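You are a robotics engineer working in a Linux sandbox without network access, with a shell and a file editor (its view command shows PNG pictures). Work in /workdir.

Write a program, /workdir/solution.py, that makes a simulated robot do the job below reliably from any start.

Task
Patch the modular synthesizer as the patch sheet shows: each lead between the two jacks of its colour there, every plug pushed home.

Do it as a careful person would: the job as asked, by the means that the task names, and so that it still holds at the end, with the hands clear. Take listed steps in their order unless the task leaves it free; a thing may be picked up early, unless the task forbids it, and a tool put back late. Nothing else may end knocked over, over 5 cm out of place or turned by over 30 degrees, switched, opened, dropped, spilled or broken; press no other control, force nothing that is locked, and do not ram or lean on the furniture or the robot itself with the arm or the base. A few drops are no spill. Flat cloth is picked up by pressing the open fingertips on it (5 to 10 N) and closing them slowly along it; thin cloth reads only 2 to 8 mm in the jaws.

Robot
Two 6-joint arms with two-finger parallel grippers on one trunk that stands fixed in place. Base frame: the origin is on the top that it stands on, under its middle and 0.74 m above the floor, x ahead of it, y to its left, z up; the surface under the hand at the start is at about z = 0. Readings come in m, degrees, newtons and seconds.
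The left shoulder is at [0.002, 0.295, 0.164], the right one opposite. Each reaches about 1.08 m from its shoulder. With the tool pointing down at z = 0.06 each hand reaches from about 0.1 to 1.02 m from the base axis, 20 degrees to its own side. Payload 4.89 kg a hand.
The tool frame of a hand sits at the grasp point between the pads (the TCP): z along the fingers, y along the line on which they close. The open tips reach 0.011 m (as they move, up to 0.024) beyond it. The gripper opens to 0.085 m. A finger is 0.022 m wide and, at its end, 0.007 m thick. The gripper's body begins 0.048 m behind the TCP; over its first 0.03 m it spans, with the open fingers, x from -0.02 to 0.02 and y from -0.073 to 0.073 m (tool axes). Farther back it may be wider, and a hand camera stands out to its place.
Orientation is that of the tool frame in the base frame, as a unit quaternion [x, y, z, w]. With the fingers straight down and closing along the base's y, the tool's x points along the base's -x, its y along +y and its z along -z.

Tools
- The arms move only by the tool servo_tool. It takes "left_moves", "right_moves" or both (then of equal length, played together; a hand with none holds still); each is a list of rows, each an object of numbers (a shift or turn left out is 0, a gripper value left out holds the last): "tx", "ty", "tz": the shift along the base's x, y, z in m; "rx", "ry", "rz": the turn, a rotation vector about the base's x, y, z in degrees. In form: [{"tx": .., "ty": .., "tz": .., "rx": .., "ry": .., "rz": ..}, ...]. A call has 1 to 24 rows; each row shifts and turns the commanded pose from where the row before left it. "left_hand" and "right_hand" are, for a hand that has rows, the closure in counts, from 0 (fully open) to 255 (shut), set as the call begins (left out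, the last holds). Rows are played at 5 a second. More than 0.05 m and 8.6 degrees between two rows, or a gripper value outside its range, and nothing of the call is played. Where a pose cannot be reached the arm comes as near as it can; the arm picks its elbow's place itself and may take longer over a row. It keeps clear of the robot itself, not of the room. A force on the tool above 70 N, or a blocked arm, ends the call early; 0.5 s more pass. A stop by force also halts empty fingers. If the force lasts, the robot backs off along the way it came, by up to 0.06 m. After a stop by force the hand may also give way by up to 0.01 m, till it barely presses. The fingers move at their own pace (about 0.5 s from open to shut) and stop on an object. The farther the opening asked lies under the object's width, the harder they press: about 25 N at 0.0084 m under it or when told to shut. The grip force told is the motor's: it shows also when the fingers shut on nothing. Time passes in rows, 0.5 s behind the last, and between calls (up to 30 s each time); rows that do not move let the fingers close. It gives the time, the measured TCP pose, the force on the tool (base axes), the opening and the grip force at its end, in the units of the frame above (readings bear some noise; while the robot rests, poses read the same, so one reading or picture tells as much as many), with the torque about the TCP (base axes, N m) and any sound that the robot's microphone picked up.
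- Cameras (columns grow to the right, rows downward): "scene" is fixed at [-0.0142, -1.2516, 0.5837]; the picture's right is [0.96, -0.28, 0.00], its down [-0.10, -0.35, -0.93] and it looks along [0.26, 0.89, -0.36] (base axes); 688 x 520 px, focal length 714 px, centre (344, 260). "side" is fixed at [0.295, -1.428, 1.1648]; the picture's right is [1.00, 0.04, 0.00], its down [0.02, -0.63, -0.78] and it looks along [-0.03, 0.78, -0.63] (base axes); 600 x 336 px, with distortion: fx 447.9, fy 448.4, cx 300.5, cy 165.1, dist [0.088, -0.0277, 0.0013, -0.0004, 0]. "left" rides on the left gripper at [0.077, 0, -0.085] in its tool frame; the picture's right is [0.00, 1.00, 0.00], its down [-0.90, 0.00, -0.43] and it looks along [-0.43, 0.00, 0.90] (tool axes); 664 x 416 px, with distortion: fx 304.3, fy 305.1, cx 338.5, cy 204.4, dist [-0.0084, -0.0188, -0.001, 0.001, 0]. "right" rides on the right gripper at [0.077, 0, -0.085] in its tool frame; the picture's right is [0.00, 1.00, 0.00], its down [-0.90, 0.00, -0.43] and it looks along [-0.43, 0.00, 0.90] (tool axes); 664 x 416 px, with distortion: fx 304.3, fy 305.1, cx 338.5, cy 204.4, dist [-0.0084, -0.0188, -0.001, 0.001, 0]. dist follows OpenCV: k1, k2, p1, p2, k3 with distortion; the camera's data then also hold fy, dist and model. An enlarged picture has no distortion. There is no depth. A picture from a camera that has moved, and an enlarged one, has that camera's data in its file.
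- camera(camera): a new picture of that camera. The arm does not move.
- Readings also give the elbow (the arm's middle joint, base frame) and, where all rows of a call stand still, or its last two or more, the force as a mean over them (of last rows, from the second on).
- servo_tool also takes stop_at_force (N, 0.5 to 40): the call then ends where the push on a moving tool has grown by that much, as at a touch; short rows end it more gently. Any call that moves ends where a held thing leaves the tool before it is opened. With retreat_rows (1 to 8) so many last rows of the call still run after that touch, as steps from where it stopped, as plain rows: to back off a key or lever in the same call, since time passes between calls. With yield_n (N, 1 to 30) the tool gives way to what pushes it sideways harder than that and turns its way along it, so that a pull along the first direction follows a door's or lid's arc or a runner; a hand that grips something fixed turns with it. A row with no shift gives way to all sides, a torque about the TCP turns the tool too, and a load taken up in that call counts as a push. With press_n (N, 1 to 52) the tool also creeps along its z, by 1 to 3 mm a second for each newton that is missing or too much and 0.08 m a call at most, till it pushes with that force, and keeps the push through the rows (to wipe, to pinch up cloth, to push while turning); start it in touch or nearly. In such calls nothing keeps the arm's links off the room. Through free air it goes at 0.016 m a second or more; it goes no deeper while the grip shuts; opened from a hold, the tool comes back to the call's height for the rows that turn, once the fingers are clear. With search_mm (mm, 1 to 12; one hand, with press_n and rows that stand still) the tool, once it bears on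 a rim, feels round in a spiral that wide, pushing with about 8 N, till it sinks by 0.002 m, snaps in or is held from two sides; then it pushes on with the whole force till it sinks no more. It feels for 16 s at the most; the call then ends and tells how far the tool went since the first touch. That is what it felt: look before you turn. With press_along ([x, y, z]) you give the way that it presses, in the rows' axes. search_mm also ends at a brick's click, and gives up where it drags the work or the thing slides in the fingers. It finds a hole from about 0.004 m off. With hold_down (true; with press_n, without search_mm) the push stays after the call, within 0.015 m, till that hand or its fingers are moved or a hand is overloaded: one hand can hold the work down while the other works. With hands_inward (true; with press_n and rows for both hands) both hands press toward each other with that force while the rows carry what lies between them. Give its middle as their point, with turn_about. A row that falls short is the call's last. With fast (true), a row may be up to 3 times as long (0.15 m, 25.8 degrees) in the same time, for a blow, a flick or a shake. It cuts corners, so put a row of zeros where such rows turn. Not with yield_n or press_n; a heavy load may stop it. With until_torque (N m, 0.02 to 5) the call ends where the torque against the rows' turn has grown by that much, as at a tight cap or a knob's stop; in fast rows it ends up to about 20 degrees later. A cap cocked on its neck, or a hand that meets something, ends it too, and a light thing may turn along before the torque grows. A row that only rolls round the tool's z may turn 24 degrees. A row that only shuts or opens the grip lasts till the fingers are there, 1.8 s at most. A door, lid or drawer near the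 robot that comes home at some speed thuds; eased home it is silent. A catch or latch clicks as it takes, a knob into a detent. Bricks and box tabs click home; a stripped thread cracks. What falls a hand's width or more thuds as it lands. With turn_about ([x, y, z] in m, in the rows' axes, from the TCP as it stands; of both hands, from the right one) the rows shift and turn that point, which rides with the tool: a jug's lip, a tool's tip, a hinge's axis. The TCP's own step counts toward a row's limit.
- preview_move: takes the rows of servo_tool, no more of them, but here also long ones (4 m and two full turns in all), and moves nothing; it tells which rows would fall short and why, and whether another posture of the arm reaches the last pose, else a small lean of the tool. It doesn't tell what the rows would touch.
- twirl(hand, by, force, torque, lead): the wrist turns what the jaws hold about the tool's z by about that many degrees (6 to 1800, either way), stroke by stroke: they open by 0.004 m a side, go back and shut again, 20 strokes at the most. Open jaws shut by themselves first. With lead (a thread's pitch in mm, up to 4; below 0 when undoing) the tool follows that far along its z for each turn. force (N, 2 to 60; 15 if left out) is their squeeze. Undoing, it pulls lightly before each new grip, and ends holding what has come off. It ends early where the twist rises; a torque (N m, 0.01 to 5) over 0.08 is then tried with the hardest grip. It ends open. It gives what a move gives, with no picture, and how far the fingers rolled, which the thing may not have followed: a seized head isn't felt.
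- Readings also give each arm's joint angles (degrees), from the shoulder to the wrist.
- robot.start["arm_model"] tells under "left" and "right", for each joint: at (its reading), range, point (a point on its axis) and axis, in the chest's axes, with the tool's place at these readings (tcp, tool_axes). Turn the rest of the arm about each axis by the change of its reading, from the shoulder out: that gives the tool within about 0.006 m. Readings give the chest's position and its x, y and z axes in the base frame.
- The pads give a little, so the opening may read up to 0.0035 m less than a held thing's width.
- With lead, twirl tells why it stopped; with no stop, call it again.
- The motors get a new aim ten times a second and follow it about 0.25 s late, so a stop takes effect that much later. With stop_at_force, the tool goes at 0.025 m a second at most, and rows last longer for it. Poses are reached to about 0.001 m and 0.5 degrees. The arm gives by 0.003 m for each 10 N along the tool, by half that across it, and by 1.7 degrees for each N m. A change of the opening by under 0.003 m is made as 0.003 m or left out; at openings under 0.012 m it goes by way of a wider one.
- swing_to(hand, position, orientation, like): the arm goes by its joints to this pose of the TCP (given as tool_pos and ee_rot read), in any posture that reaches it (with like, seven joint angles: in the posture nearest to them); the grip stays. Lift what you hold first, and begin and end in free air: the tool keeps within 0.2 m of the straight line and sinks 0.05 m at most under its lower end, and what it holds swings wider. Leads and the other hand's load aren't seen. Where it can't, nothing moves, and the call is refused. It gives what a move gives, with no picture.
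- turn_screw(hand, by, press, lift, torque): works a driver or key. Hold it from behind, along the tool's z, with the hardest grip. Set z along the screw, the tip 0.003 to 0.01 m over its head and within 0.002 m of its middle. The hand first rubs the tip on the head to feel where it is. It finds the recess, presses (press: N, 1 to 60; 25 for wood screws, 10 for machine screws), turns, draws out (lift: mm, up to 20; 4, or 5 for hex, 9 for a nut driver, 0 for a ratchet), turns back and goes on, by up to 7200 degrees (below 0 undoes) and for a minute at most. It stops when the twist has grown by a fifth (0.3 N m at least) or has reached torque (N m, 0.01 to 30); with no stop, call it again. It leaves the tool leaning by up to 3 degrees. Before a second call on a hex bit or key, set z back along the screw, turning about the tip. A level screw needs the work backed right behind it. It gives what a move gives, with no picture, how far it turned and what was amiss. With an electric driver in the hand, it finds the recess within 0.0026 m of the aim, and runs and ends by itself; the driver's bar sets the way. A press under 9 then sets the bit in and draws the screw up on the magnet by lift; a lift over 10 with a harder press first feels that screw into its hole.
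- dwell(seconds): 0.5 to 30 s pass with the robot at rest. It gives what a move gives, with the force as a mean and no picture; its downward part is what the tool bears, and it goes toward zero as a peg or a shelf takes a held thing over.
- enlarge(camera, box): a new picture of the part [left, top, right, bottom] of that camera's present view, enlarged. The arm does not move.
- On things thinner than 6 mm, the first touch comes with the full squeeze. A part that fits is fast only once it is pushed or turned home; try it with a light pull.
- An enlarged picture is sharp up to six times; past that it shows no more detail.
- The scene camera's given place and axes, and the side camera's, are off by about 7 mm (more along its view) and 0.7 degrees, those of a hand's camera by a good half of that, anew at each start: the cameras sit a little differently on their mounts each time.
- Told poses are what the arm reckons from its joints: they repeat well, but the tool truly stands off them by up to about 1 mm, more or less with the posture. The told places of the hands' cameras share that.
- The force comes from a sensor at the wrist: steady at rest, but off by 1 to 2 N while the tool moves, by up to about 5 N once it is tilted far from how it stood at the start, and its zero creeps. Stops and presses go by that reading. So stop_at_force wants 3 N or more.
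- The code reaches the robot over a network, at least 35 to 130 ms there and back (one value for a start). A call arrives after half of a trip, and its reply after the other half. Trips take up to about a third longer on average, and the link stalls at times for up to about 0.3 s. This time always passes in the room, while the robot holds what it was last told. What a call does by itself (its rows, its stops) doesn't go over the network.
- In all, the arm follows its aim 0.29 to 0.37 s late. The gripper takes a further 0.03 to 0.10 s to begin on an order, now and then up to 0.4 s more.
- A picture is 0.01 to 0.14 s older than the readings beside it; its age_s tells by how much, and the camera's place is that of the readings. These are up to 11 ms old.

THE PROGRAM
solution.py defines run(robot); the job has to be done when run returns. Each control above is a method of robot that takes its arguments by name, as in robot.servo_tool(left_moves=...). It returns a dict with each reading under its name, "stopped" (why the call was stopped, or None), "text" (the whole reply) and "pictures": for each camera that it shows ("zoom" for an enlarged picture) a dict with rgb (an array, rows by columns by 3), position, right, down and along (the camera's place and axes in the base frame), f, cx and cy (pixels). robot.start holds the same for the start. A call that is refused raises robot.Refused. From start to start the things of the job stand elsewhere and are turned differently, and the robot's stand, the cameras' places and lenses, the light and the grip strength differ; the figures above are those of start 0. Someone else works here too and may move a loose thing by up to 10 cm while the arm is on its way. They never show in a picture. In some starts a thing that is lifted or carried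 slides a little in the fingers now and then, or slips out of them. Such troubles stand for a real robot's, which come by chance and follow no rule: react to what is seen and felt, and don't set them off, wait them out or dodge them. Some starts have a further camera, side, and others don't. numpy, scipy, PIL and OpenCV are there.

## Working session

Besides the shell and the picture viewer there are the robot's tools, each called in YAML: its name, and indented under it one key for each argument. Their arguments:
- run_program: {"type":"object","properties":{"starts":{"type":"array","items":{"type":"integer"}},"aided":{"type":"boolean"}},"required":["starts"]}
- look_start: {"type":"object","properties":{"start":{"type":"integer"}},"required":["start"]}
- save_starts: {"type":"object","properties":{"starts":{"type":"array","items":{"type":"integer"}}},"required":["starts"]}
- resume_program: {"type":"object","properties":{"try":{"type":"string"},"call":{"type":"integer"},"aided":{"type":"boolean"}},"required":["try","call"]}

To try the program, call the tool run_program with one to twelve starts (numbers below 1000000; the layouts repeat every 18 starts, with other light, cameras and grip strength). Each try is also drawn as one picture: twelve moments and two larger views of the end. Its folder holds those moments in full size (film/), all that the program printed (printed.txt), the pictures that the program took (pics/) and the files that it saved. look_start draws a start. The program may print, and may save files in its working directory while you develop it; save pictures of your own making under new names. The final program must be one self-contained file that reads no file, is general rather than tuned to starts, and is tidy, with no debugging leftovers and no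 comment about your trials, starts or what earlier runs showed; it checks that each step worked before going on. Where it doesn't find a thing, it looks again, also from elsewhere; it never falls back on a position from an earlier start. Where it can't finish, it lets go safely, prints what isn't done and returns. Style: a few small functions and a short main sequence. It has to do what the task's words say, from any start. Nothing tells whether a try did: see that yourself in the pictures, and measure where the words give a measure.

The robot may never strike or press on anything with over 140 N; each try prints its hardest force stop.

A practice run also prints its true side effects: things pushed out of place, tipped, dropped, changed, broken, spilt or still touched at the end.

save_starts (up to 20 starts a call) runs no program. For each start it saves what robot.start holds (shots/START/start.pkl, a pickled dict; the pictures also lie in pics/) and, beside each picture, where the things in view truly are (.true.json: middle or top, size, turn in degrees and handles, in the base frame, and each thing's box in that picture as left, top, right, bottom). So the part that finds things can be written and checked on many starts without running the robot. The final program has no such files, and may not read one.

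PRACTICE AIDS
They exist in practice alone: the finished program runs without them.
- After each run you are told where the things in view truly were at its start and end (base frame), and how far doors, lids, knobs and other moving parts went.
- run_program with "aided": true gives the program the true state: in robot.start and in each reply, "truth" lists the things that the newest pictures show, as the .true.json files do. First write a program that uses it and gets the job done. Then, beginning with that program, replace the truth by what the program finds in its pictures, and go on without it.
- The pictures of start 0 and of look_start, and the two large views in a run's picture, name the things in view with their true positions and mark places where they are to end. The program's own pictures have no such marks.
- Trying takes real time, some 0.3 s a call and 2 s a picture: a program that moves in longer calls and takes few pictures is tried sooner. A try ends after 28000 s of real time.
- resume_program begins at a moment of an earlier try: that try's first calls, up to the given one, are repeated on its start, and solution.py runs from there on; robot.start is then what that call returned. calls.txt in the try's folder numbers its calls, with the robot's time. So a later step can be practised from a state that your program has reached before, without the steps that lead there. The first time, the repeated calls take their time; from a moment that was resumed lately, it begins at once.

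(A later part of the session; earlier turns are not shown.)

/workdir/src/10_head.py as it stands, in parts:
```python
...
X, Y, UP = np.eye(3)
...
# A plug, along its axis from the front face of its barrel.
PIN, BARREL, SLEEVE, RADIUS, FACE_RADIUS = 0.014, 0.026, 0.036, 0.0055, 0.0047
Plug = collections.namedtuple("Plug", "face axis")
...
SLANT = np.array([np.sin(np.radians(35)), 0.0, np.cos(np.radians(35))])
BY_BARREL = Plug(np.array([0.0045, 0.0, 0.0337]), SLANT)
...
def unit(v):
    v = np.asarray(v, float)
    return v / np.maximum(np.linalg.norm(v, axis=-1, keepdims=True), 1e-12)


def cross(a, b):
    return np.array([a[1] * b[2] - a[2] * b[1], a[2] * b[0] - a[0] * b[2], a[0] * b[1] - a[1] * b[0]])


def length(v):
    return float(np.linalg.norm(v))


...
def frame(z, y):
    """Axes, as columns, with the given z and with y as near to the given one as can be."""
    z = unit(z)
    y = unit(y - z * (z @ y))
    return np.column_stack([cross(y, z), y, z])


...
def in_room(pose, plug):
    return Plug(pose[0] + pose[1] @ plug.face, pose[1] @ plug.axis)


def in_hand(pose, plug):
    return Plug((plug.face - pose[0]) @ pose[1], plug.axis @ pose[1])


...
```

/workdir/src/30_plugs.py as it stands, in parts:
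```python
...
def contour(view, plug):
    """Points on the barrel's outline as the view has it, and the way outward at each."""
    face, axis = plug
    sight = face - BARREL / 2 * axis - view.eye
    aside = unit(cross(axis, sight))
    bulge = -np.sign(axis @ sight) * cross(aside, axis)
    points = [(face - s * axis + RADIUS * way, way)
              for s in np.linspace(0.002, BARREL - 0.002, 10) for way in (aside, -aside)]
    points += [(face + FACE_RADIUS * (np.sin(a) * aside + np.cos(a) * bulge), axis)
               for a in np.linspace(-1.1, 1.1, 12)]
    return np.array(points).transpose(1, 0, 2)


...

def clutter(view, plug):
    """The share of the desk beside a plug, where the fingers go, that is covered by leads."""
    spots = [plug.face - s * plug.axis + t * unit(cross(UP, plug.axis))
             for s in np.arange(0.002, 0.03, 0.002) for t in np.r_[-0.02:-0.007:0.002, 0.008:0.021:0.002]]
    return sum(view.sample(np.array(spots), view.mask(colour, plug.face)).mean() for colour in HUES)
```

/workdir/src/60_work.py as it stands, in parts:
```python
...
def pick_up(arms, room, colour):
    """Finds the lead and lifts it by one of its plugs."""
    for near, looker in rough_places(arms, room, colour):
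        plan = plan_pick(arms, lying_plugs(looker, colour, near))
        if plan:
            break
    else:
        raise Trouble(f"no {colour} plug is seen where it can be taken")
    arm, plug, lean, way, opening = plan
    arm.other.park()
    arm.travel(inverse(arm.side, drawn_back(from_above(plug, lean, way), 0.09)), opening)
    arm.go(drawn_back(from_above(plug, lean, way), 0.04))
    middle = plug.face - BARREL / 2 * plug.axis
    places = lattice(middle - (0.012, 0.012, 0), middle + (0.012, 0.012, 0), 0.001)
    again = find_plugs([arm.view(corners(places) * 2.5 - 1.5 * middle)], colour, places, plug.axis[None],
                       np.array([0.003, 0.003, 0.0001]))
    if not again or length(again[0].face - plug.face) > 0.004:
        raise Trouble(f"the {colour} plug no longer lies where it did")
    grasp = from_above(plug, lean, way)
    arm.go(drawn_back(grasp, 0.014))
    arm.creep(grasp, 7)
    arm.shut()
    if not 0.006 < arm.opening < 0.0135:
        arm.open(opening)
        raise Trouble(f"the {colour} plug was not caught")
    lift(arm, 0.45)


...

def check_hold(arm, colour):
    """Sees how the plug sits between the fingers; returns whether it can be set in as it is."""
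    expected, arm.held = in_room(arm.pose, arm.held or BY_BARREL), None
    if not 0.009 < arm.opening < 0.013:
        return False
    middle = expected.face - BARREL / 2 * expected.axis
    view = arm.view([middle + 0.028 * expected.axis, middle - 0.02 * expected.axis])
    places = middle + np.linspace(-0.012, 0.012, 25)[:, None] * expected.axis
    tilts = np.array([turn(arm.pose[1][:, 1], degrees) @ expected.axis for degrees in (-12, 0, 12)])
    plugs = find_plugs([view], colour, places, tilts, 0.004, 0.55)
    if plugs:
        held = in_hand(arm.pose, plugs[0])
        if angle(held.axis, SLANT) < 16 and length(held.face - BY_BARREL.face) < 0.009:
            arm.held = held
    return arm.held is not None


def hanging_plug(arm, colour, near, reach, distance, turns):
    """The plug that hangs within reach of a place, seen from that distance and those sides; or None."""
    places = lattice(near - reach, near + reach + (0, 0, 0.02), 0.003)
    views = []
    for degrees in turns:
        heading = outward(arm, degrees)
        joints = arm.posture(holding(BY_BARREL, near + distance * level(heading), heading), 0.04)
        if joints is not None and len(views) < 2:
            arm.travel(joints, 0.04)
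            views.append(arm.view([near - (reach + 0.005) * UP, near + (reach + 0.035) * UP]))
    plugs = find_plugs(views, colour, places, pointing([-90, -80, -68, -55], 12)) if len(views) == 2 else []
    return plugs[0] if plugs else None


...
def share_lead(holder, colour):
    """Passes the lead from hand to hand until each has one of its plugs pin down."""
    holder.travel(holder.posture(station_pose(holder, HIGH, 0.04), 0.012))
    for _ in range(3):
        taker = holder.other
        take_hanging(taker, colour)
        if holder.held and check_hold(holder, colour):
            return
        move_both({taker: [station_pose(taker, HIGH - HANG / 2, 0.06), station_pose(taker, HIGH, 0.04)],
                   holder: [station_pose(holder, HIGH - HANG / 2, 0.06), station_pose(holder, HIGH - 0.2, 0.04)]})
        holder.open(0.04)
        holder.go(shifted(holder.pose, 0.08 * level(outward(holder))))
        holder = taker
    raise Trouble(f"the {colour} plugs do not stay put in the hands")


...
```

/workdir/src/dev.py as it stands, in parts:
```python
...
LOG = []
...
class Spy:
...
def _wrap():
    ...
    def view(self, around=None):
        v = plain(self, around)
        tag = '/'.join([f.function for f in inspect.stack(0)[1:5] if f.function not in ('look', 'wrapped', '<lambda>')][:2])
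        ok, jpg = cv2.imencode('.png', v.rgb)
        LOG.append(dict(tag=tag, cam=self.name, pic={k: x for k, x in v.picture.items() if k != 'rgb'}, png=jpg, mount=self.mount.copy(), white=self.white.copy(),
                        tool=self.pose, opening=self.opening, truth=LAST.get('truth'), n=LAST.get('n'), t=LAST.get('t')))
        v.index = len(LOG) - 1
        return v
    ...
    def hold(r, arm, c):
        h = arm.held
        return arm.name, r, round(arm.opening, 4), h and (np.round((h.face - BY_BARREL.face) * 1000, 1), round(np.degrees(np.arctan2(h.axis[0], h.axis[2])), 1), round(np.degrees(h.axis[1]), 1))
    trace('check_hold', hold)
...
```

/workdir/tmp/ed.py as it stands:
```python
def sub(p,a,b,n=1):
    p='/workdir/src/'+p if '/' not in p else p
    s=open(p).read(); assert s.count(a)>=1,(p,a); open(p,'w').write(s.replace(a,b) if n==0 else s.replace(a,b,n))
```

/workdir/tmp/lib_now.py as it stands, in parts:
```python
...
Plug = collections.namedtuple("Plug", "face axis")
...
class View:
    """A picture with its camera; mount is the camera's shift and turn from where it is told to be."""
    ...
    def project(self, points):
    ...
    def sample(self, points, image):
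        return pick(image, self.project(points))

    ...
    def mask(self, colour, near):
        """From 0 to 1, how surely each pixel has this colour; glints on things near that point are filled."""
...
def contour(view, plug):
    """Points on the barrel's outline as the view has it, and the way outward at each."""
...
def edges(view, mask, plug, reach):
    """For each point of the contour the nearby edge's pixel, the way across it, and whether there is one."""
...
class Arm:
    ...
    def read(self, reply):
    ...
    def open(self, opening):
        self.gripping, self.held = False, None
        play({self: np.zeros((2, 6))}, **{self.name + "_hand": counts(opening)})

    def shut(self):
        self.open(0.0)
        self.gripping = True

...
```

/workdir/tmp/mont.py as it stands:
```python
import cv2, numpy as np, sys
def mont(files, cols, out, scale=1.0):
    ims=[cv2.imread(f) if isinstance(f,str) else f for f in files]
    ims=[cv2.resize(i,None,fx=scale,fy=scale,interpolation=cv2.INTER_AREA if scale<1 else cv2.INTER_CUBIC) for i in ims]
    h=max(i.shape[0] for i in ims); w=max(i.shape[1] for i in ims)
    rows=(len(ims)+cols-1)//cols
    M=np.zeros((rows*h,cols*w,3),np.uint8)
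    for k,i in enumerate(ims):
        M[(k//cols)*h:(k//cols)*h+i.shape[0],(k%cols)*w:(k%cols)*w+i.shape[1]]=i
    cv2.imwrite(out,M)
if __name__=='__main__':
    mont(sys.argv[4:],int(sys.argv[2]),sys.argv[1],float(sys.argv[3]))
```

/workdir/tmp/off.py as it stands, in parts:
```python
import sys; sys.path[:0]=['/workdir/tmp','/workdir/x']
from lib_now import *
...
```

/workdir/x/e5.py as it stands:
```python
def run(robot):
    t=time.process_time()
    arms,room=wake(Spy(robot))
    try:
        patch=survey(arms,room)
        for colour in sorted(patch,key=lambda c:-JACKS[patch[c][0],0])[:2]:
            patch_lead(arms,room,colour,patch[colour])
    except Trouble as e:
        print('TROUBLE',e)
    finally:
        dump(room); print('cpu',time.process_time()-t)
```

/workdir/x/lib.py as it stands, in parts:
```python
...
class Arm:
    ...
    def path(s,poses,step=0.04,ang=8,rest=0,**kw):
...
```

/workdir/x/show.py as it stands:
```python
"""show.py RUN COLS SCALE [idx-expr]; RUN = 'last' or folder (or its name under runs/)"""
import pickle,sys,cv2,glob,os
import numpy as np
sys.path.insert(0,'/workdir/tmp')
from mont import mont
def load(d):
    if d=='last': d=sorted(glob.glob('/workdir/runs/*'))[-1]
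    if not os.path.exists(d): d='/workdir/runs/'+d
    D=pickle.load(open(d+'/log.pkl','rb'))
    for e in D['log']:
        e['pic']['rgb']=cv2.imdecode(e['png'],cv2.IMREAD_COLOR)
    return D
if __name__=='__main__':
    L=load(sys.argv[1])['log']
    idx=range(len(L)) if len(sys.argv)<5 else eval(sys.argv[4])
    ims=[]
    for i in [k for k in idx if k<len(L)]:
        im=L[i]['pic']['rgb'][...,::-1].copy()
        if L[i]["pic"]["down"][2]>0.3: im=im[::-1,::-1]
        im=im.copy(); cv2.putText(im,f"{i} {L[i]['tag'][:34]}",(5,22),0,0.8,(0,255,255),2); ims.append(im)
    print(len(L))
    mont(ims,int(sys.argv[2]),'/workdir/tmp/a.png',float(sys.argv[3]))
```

```bash
cd /workdir && cat > x/fit.py <<'E'
"""fit.py RUN COLS SCALE "[find indices]" : draws the fits"""
import sys; sys.path[:0]=['/workdir/tmp','/workdir/x']
from lib_now import *
from show import load
from mont import mont
D=load(sys.argv[1]); L=D['log']
ims=[]
for k in eval(sys.argv[4]):
    f=D['finds'][k]
    for i in f['views']:
        e=L[i]; v=View(e['pic'],e['mount'],e['white'])
        im=v.rgb[...,::-1].copy(); m=v.mask(f['colour'],(f['low']+f['high'])/2)
        for p in f['plugs'][:2]:
            p=Plug(*p)
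            for q in v.project(contour(v,p)[0]): cv2.circle(im,tuple(np.int32(np.round(q*16))),14,(255,0,0),-1,cv2.LINE_AA,4)
            fo,ac,se=edges(v,m,p,0.0012)
            for q in fo[se]: cv2.circle(im,tuple(np.int32(np.round(q*16))),12,(0,255,0),-1,cv2.LINE_AA,4)
        if e["pic"]["down"][2]>0.3: im=im[::-1,::-1].copy()
        cv2.putText(im,f"{i} {f['caller']}",(5,22),0,0.7,(0,255,255),2)
        ims.append(im)
mont(ims,int(sys.argv[2]),'/workdir/tmp/a.png',float(sys.argv[3]))
E
python x/fit.py last 2 1 "[-3,-1,-4]"
```

```text
(no output)
```

View /workdir/tmp/a.png

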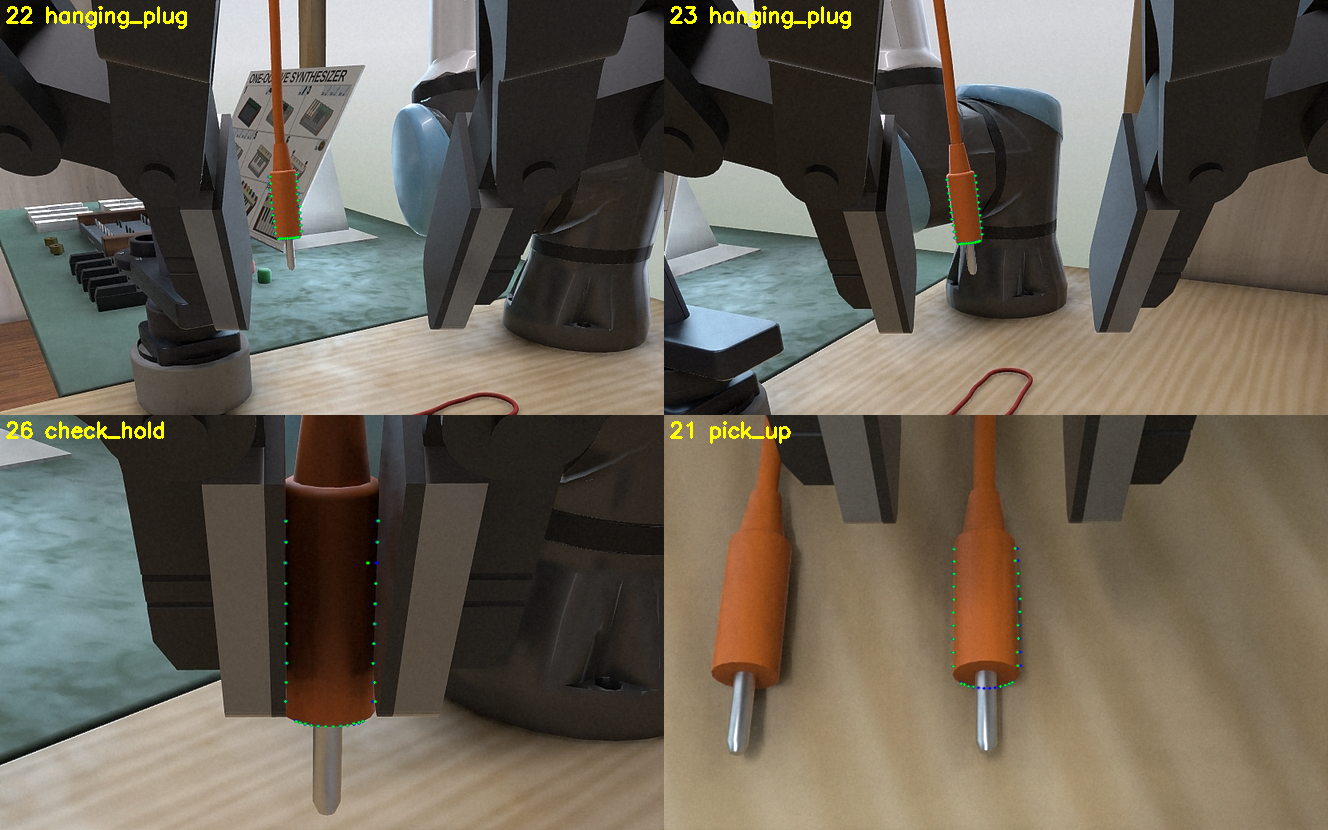

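```bash
cd /workdir && python - <<'E'
import sys; sys.path.insert(0,'/workdir/tmp')
from ed import sub
sub('10_head.py','PIN, BARREL, SLEEVE, RADIUS, FACE_RADIUS = 0.014, 0.026, 0.036, 0.0055, 0.0047','PIN, BARREL, SLEEVE, RADIUS = 0.014, 0.026, 0.036, 0.0055')
sub('30_plugs.py','''    points += [(face + FACE_RADIUS * (np.sin(a) * aside + np.cos(a) * bulge), axis)
               for a in np.linspace(-1.1, 1.1, 12)]
''','''    points += [(face + RADIUS * (np.sin(a) * aside + np.cos(a) * bulge), axis) for a in np.linspace(-1.1, 1.1, 12)]
''')
sub('30_plugs.py','''def clutter(''','''def slide_of(view, colour, plug):
    """How far a plug is seen ahead of where it should be along its axis, or None."""
    aside = unit(cross(plug.axis, view.eye - plug.face))
    rim = [plug.face + RADIUS * (np.sin(a) * aside + np.cos(a) * cross(aside, plug.axis))
           for a in np.linspace(-0.6, 0.6, 7)]
    slides = np.arange(-0.012, 0.012, 0.0001)
    shown = view.sample(rim + slides[:, None, None] * plug.axis, view.mask(colour, plug.face)).mean(1)
    fall = np.convolve(shown, np.repeat([-1, 0, 1], [20, 1, 20]) / 20, "valid")
    return slides[20 + fall.argmax()] if fall.max() > 0.5 else None


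def clutter(''')
s=open('src/60_work.py').read()
a=s.index('def check_hold'); b=s.index('def hanging_plug')
s=s[:a]+'''def check_hold(arm, colour):
    """Sees how the plug sits between the fingers; returns whether it can be set in as it is."""
    held, arm.held = arm.held, None
    if held and 0.009 < arm.opening < 0.013:
        plug = in_room(arm.pose, held)
        slide = slide_of(arm.view([plug.face + 0.018 * plug.axis, plug.face - 0.03 * plug.axis]), colour, plug)
        if slide is not None and -0.003 < (held.face - BY_BARREL.face) @ SLANT + slide < 0.007:
            arm.held = Plug(held.face + slide * held.axis, held.axis)
    return arm.held is not None


'''+s[b:]
s=s.replace('''    arm.shut()
    if not check_hold''','''    taken = in_hand(arm.pose, plug)
    arm.shut()
    arm.held = Plug(taken.face * (1, 0, 1), unit(taken.axis * (1, 0, 1)))
    if not check_hold''')
s=s.replace("if holder.held and check_hold(holder, colour):","if check_hold(holder, colour):")
open('src/60_work.py','w').write(s)
sub('dev.py','''        return arm.name, r, round''','''        tr = [np.array(t['centre']) for t in (LOG[-1]['truth'] or []) if t['name'] == c + ' plug']
        tr = [np.round((in_hand(arm.pose, Plug(t, UP)).face - (h or BY_BARREL).face + 0.0105 * SLANT) @ frame(SLANT, Y) * 1000, 1) for t in tr if length(t - arm.pose[0]) < 0.06]
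        return 'true-held(n,y,a)', tr, arm.name, r, round''')
E
./mk.sh src/dev.py x/e5.py
```

```text
(no output)
```

run_program:
  starts: [0]
  aided: true

```text
start 0: the program ran to its end; ended at 223 s after 109 calls; force stops 0; side effects: mod orange b is still touched; picture: runs/014_start0/film.png
truly, at the start (base frame, m): red patch lead middle [0.156, 0.16, 0.003]; yellow patch lead middle [0.265, -0.345, 0.003]; yellow plug middle [0.207, -0.272, 0.006], turned -169.0 degrees; yellow plug middle [0.241, -0.25, 0.006], turned 42.0 degrees; blue patch lead middle [0.482, -0.374, 0.003]; blue plug middle [0.496, -0.278, 0.006], turned 60.0 degrees; blue plug middle [0.534, -0.292, 0.006], turned 131.0 degrees; green patch lead middle [0.373, -0.461, 0.003]; green plug middle [0.31, -0.387, 0.006], turned 169.0 degrees; green plug middle [0.345, -0.368, 0.006], turned -172.0 degrees; orange patch lead middle [0.398, 0.259, 0.003]; orange plug middle [0.382, 0.164, 0.006], turned -1.0 degrees; purple patch lead middle [0.381, -0.389, 0.007]; purple plug middle [0.353, -0.296, 0.006], turned 175.0 degrees; purple plug middle [0.393, -0.295, 0.006], turned 23.0 degrees; patch sheet middle [0.594, 0.02, 0.133], turned -84.0 degrees
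truly, at the end (base frame, m): red patch lead middle [0.156, 0.16, 0.003]; red plug middle [0.139, 0.064, 0.006], turned 143.0 degrees; red plug middle [0.179, 0.066, 0.006], turned 149.0 degrees; yellow patch lead middle [0.265, -0.345, 0.003]; yellow plug middle [0.207, -0.272, 0.006], turned -169.0 degrees; yellow plug middle [0.241, -0.25, 0.006], turned 42.0 degrees; blue patch lead middle [0.482, -0.374, 0.003]; blue plug middle [0.496, -0.278, 0.006], turned 60.0 degrees; blue plug middle [0.534, -0.292, 0.006], turned 131.0 degrees; green patch lead middle [0.373, -0.461, 0.003]; green plug middle [0.31, -0.387, 0.006], turned 169.0 degrees; green plug middle [0.345, -0.368, 0.006], turned -172.0 degrees; orange patch lead middle [0.307, -0.174, 0.182]; orange plug middle [0.326, -0.146, 0.061], turned -151.0 degrees; orange plug middle [0.276, -0.263, 0.153], turned -170.0 degrees; purple patch lead middle [0.381, -0.389, 0.007]
rr [0.1 0.1 0. ]']
[49 t89.2 p21] plan_pick ('left', array([0.3412, 0.1686, 0.0052]), (0, -1, 0.024))
[53 t99.5 p22]  find pick_up orange ['0.97 [0.34   0.1688 0.0052] [-0.36 -0.93 -0.01] err [ 1.2 -0.6  0.7]']
[55 t102.8 p22]  creep left False rest mm [-0.5  0.1 -0.4] F [ 0.5 -0.7  0.4] w 0.0229
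[57 t109.4 p22] pick_up
[65 t135.1 p24]  find hanging_plug orange ['1.00 [ 0.2106 -0.0078  0.1792] [-0.01  0.09 -1.  ] err [-2.7  0.7  2.3]']
[69 t140.1 p26]  find hanging_plug orange ['1.00 [ 0.2097 -0.0072  0.1792] [-0.01  0.09 -1.  ] err [-1.8  0.1  2.3]']
[73 t146.4 p27] check_hold true-held(n,y,a) [array([-1.5,  0.1, -1.7])] right True 0.0109 (array([-0.5,  0. ,  0.1]), np.float64(34.9), np.float64(0.0))
[73 t146.4 p27] check_hold true-held(n,y,a) [array([ 7.2, -0.1, -0.5])] left False 0.0109 None
[80 t158.8 p29]  find hanging_plug orange []
[84 t164.3 p31]  find hanging_plug orange ['0.95 [0.2458 0.0008 0.2233] [ 0.19 -0.05 -0.98] err [1.2 1.7 1.4]']
[88 t169.5 p33]  find hanging_plug orange ['0.86 [0.2468 0.0031 0.2238] [ 0.21 -0.   -0.98] err [ 0.4 -0.1  0.9]']
[92 t176.4 p34] check_hold true-held(n,y,a) [array([-3.4, -0.4,  1.3])] left True 0.0109 (array([-1.2,  0. , -1.7]), np.float64(35.0), np.float64(0.0))
[93 t176.4 p35] check_hold true-held(n,y,a) [array([-1.1, -0.2, -2. ])] right True 0.0109 (array([-0.5,  0. ,  0.1]), np.float64(34.9), np.float64(0.0))
[93 t176.4 p35] share_lead
[95 t187.9 p35] plan_jack 135
[97 t189.1 p36] check_hold true-held(n,y,a) [array([-3.3, -0.7,  0.8])] left True 0.0109 (array([-0.6,  0. , -0.8]), np.float64(35.0), np.float64(0.0))
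[99 t206.2 p36]   call servo_tool ['press_n', 'search_mm', 'press_along'] stopped in row 4 (left hand): it sank and bears again, or is held from two sides; the commanded pose is now th ['the left tool went since the first touch: [-0.0039, 0.003, -0.0109]']
[99 t206.2 p36] set_in left 6 [-3.5  2.3  4.1]
[104 t214.5 p36]   call servo_tool ['stop_at_force'] stopped in row 8 (left hand): the force on the tool changed by as much as was asked; the commanded pose now li ['heard: snap']
[104 t214.5 p36]  creep left True rest mm [ 0.5 -1.2 14.6] F [ 1.2  1.2 -1.1] w 0.0073
[107 t220.0 p36] push_home
[109 t223.4 p36]   call servo_tool ['left_hand'] stopped in row 6 (left hand): the held thing left the tool; the commanded pose is now the measured one []
TROUBLE a move was stopped (stopped in row 6 (left hand): the held thing left the tool; the commanded pose is now the measured one)
cpu 11.676310637999999
```

```bash
cd /workdir && wc -l src/* x/e5.py && cat src/10_head.py
```

```text
  321 src/10_head.py
  186 src/20_view.py
  118 src/30_plugs.py
  206 src/40_arm.py
   80 src/50_survey.py
  280 src/60_work.py
   81 src/dev.py
   11 x/e5.py
 1283 total
"""Patch the modular synthesizer as its patch sheet shows.

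The hand cameras find the panel, are calibrated on its jacks, and read the sheet.
Each lead is lifted by one plug, so that the other hangs pin down and can be taken so in
mid-air. When both hands hold a plug that way, each sets its plug in and pushes it home.
"""
import collections
import functools
import itertools

import cv2
import numpy as np
from scipy.optimize import least_squares
from scipy.spatial.transform import Rotation

X, Y, UP = np.eye(3)

# The panel, from its middle: u to the right, v to the back. Jacks 0-9 are the front row.
PANEL_HEIGHT = 0.05
PANEL_HALF = np.array([0.162, 0.066])
COLUMNS = (np.arange(10) - 4.5) * 0.03
JACKS = np.array([(u, v) for v in (-0.0416, -0.005) for u in COLUMNS])
KNOBS = np.array([(u, 0.0375) for u in COLUMNS])
RING = 0.0052

# The sheet: its lean, the scale of its drawing and the height of the drawing's middle.
SHEET_LEAN, SHEET_SCALE, SHEET_HEIGHT = np.radians(30), 1.31, 0.1635

# A plug, along its axis from the front face of its barrel.
PIN, BARREL, SLEEVE, RADIUS = 0.014, 0.026, 0.036, 0.0055
Plug = collections.namedtuple("Plug", "face axis")

# Hues as log(red / green) and log(green / blue), with the panel's print taken for grey.
HUES = {"red": (0.92, 0.03), "yellow": (0.19, 1.07), "orange": (0.61, 0.69),
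        "purple": (0.42, -0.69), "blue": (-0.37, -0.56), "green": (-0.65, 0.43)}
DULL_HUES = [(0.0, 0.0), (0.13, 0.18), (0.32, 0.38), (0.38, 0.1), (-0.15, -0.15)]

# The hand, in the tool frame.
PAD_TIP, PAD_HALF = 0.0238, 0.011
SLANT = np.array([np.sin(np.radians(35)), 0.0, np.cos(np.radians(35))])
BY_BARREL = Plug(np.array([0.0045, 0.0, 0.0337]), SLANT)
BY_SHOULDER = Plug(np.array([PAD_HALF, 0.0, PAD_TIP]) + BARREL * SLANT, SLANT)
EYE = np.array([0.077, 0.0, -0.085])
SIGHT = np.array([-0.204, 0.0, 0.979])
JOINT_RANGE = np.array([[-150, 150], [-60, 100], [10, 160], [-60, 267], [20, 160], [-171, 171]])
PARKED = np.array([-12.0, -30.0, 95.0, 65.0, 90.0, 0.0])


class Trouble(Exception):
    """A step did not work."""


# ---------------------------------------------------------------- geometry

def unit(v):
    v = np.asarray(v, float)
    return v / np.maximum(np.linalg.norm(v, axis=-1, keepdims=True), 1e-12)


def cross(a, b):
    return np.array([a[1] * b[2] - a[2] * b[1], a[2] * b[0] - a[0] * b[2], a[0] * b[1] - a[1] * b[0]])


def length(v):
    return float(np.linalg.norm(v))


def angle(a, b):
    return float(np.degrees(np.arccos(np.clip(unit(a) @ unit(b), -1, 1))))


def level(radians):
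    return np.array([np.cos(radians), np.sin(radians), 0.0])


def turn(axis, degrees):
    return Rotation.from_rotvec(unit(axis) * np.radians(degrees)).as_matrix()


def frame(z, y):
    """Axes, as columns, with the given z and with y as near to the given one as can be."""
    z = unit(z)
    y = unit(y - z * (z @ y))
    return np.column_stack([cross(y, z), y, z])


def change(start, end):
    """The shift and the turn, in degrees, from one pose to another."""
    return np.r_[end[0] - start[0], Rotation.from_matrix(end[1] @ start[1].T).as_rotvec(degrees=True)]


def span(start, end):
    """Distance and angle from one pose to another."""
    row = change(start, end)
    return length(row[:3]), length(row[3:])


def part_way(start, end, share):
    row = change(start, end) * share
    return start[0] + row[:3], Rotation.from_rotvec(row[3:], degrees=True).as_matrix() @ start[1]


def shifted(pose, by):
    return pose[0] + by, pose[1]


def drawn_back(pose, by):
    return shifted(pose, -by * pose[1][:, 2])


def in_room(pose, plug):
    return Plug(pose[0] + pose[1] @ plug.face, pose[1] @ plug.axis)


def in_hand(pose, plug):
    return Plug((plug.face - pose[0]) @ pose[1], plug.axis @ pose[1])


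def holding(held, face, heading, axis=-UP):
    """The tool pose that has a held plug's face at a place, with the hand off to that heading from it."""
    axes = frame(axis, cross(axis, level(heading))) @ frame(held.axis, Y).T
    return face - axes @ held.face, axes


def lattice(low, high, step):
    return np.stack(np.meshgrid(*(np.arange(a, b + 1e-9, step) for a, b in zip(low, high))), -1).reshape(-1, 3)


def corners(points):
    return np.array(list(itertools.product(*zip(points.min(0), points.max(0)))))


def rod_gaps(points, rods):
    """Distances from points (rows) to the surfaces of rods (columns), each two ends and a radius."""
    start, along = rods[:, :3], rods[:, 3:6] - rods[:, :3]
    offset = points[:, None] - start
    share = np.clip((offset * along).sum(2) / np.maximum((along * along).sum(1), 1e-12), 0, 1)
    return np.linalg.norm(offset - share[..., None] * along, axis=2) - rods[:, 6]


class Plane:
    """A rectangle's middle with its right and up directions."""

    def __init__(self, middle, right, up):
        self.middle, self.right, self.up = np.asarray(middle, float), right, up

    def at(self, uv):
        uv = np.asarray(uv, float)
        return self.middle + uv[..., :1] * self.right + uv[..., 1:2] * self.up

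    def grid(self, width, height, step):
        u, v = (np.arange(-round(size / step / 2), round(size / step / 2) + 1) * step
                for size in (width, height))
        return self.at(np.stack(np.meshgrid(u, v), -1))

    def moved(self, middle):
        return Plane(middle, self.right, self.up)


def panel_plane(middle, heading):
    return Plane(middle, level(heading - np.pi / 2), level(heading))


def sheet_plane(middle, heading):
    up = UP * np.cos(SHEET_LEAN) + level(heading) * np.sin(SHEET_LEAN)
    return Plane(middle, SHEET_SCALE * level(heading - np.pi / 2), SHEET_SCALE * up)


# ---------------------------------------------------------------- the arms' shape

def forward(side, joints):
    """The tool's pose and the arm's links as rods; side is 1 for the left arm, -1 for the right."""
    pan, lift, bend, nod, tip, roll = np.radians(joints)
    ahead = level(-side * pan)
    inward = -side * cross(UP, ahead)
    shoulder = np.array([0.06, 0.42 * side, 0.164])
    elbow = shoulder + 0.425 * (ahead * np.sin(lift) + UP * np.cos(lift))
    wrist = elbow + 0.392 * (ahead * np.sin(lift + bend) + UP * np.cos(lift + bend))
    pitch = lift + bend - nod
    link = ahead * np.cos(pitch) - UP * np.sin(pitch)
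    z = -(UP * np.cos(pitch) + ahead * np.sin(pitch)) * np.sin(tip) + inward * np.cos(tip)
    x = -link * np.cos(roll) + cross(z, link) * np.sin(side * roll)
    hub = wrist + 0.134 * inward + 0.1 * link
    rods = np.array([[*a, *b, r] for a, b, r in (
        (shoulder - 0.164 * UP, shoulder, 0.075),
        (shoulder, shoulder + 0.145 * inward, 0.068),
        (shoulder + 0.138 * inward, elbow + 0.138 * inward, 0.056),
        (elbow + 0.145 * inward, elbow, 0.066),
        (elbow, wrist, 0.045),
        (wrist - 0.015 * inward, wrist + 0.134 * inward, 0.046),
        (hub - 0.125 * link, hub, 0.046),
        (hub - 0.025 * z, hub + 0.115 * z, 0.043))])
    return (hub + 0.242 * z, np.column_stack([x, cross(z, x), z])), rods


def inverse(side, pose):
    """The joints for a tool pose with the elbow up, or None."""
    place, axes = pose
    z = axes[:, 2]
    hub = place - 0.242 * z - [0.06, 0.42 * side, 0.164]
    radius = np.hypot(hub[0], hub[1])
    if radius < 0.17:
        return None
    heading = np.arctan2(hub[1], hub[0]) + side * np.arcsin(0.134 / radius)
    ahead = level(heading)
    pitch = (np.arctan2(-z @ ahead, -z[2]) + np.pi) % (2 * np.pi) - np.pi
    link = ahead * np.cos(pitch) - UP * np.sin(pitch)
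    out, high = (hub - 0.1 * link) @ ahead, hub[2] - 0.1 * link[2]
    cosine = (out ** 2 + high ** 2 - 0.425 ** 2 - 0.392 ** 2) / (2 * 0.425 * 0.392)
    if abs(cosine) > 1:
        return None
    bend = np.arccos(cosine)
    lift = np.arctan2(out, high) - np.arctan2(0.392 * np.sin(bend), 0.425 + 0.392 * cosine)
    tip = np.arccos(np.clip(-side * z @ cross(UP, ahead), -1, 1))
    roll = side * np.arctan2(axes[:, 0] @ cross(z, link), -axes[:, 0] @ link)
    joints = np.degrees([-side * heading, lift, bend, lift + bend - pitch, tip, roll])
    return joints if np.all((JOINT_RANGE[:, 0] < joints) & (joints < JOINT_RANGE[:, 1])) else None


@functools.lru_cache(maxsize=None)
def finger_points(opening):
    """Points on the two fingertips, in the tool frame."""
    across = np.linspace(-PAD_HALF, PAD_HALF, 5)
    layers = ((0.0, PAD_TIP), (0.0075, PAD_TIP), (0.0135, 0.018))
    return np.array([(x, side * (opening / 2 + y), z) for y, end in layers for x in across
                     for z in np.linspace(-0.012, end, 7) for side in (-1, 1)])


@functools.lru_cache(maxsize=None)
def hand_balls(opening):
    """Balls that hold the hand behind its fingertips, camera included, in the tool frame."""
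    half = opening / 2
    balls = [(0.082, 0, -0.101, 0.023), (0.052, 0, -0.118, 0.012), (0, 0, -0.125, 0.043)]
    for side in (-1, 1):
        balls += [(0, side * (half + 0.011), -0.022, 0.017), (0, side * (half + 0.025), -0.030, 0.017),
                  (0, side * (half + 0.008), -0.045, 0.020), (0, side * (half + 0.037), -0.048, 0.018),
                  (0, side * (half + 0.048), -0.067, 0.018), (0, side * 0.02, -0.080, 0.029)]
        balls += [(-0.046, side * 0.008, z, 0.013) for z in (-0.095, -0.115)]
    return np.array(balls)


def link_balls(rods):
    share = np.linspace(0, 1, 7)[:, None, None]
    centres = rods[:, :3] * (1 - share) + rods[:, 3:6] * share
    return np.column_stack([centres.reshape(-1, 3), np.tile(rods[:, 6], 7)])


# ---------------------------------------------------------------- the room

def solid(*faces):
    """A convex body from its faces, each an outward normal and a point."""
    return np.array([[*unit(normal), unit(normal) @ np.asarray(point, float)] for normal, point in faces])


def block(plane, low, high, top):
    """The upright block over a rectangle of a level plane."""
    return solid((-plane.right, plane.at(low)), (-plane.up, plane.at(low)),
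                 (plane.right, plane.at(high)), (plane.up, plane.at(high)), (UP, top * UP))


def solid_gap(points, radii, solids):
    return min(((points @ body[:, :3].T - body[:, 3]).max(1) - radii).min() for body in solids)


class Room:
    """What the arms have to keep clear of, and what has been plugged in so far."""

    MAST = np.array([[0, 0, 0, 0, 0, 0.07, 0.05], [-0.08, 0, 0.09, 0.03, 0, 0.09, 0.035],
                     [0, 0, 0.1, -0.2, 0, 0.8, 0.025]])

    def __init__(self):
        self.panel = self.sheet = None
        self.plugged = {}
        self.build()

    def jack(self, number):
        return self.panel.at(JACKS[number])

    def build(self):
        """hard stops everything, clutter all but the fingertips; cords may lie within soft."""
        self.hard = [solid((UP, -0.001 * UP)), solid((X, -0.36 * X))]
        self.clutter = [solid((UP, 0.008 * UP))]
        self.soft = [solid((UP, 0.03 * UP))]
        self.rods = self.MAST
        panel = self.panel
        if panel is None:
            self.soft += [solid((UP, 0.27 * UP)), solid((-Y, 0.57 * Y))]
            return
        top = panel.middle[2]
        self.hard += [block(panel, -PANEL_HALF + (0, 0.002), PANEL_HALF - (0, 0.002), top - 0.001),
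                      solid((-panel.up, panel.at((0, 0.34)))), solid((panel.right, panel.at((-0.68, 0)))),
                      block(panel, (0.6, -0.1), (2, 1), 0.3)]
        self.hard += [block(panel, (u - 0.007, -0.068), (u + 0.007, 0.068), top + 0.005)
                      for u in (-0.156, 0.156)]
        self.clutter.append(block(panel, (0.4, -0.12), (2, 1), 0.024))
        self.soft.append(block(panel, -PANEL_HALF - (0, 0.04), PANEL_HALF, top + 0.06))
        self.hard.append(self.sheet_stand())
        knobs = [[*p, *(p + 0.011 * UP), 0.012] for p in panel.at(KNOBS)]
        self.rods = np.vstack([self.MAST, knobs])

    def sheet_stand(self):
        sheet = self.sheet
        if sheet is None:
            return block(self.panel, (-0.45, 0.09), (0.45, 1), 0.28)
        front = unit(cross(sheet.right, sheet.up))
        return solid((front, sheet.middle + 0.008 * front), (UP, 0.275 * UP),
                     (sheet.right, sheet.at((0.166, 0))), (-sheet.right, sheet.at((-0.166, 0))))

    def hides(self, eye, places):
        """Which of the places lie behind the sheet from there."""
        sheet = self.sheet
        front = cross(sheet.right, sheet.up)
        share = (sheet.middle - eye) @ front / ((places - eye) @ front)
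        uv = (eye + share[:, None] * (places - eye) - sheet.middle) @ np.transpose([sheet.right, sheet.up])
        return np.all(np.abs(uv / SHEET_SCALE ** 2 + (0, 0.028)) < (0.163, 0.116), axis=1) & (share > 0)

    def plug_rods(self, but=None):
        places = [self.jack(number) for number in self.plugged if number != but]
        return np.array([[*p, *(p + high * UP), radius] for p in places
                         for high, radius in ((BARREL - 0.002, 0.007), (SLEEVE, 0.0045))]).reshape(-1, 7)
```

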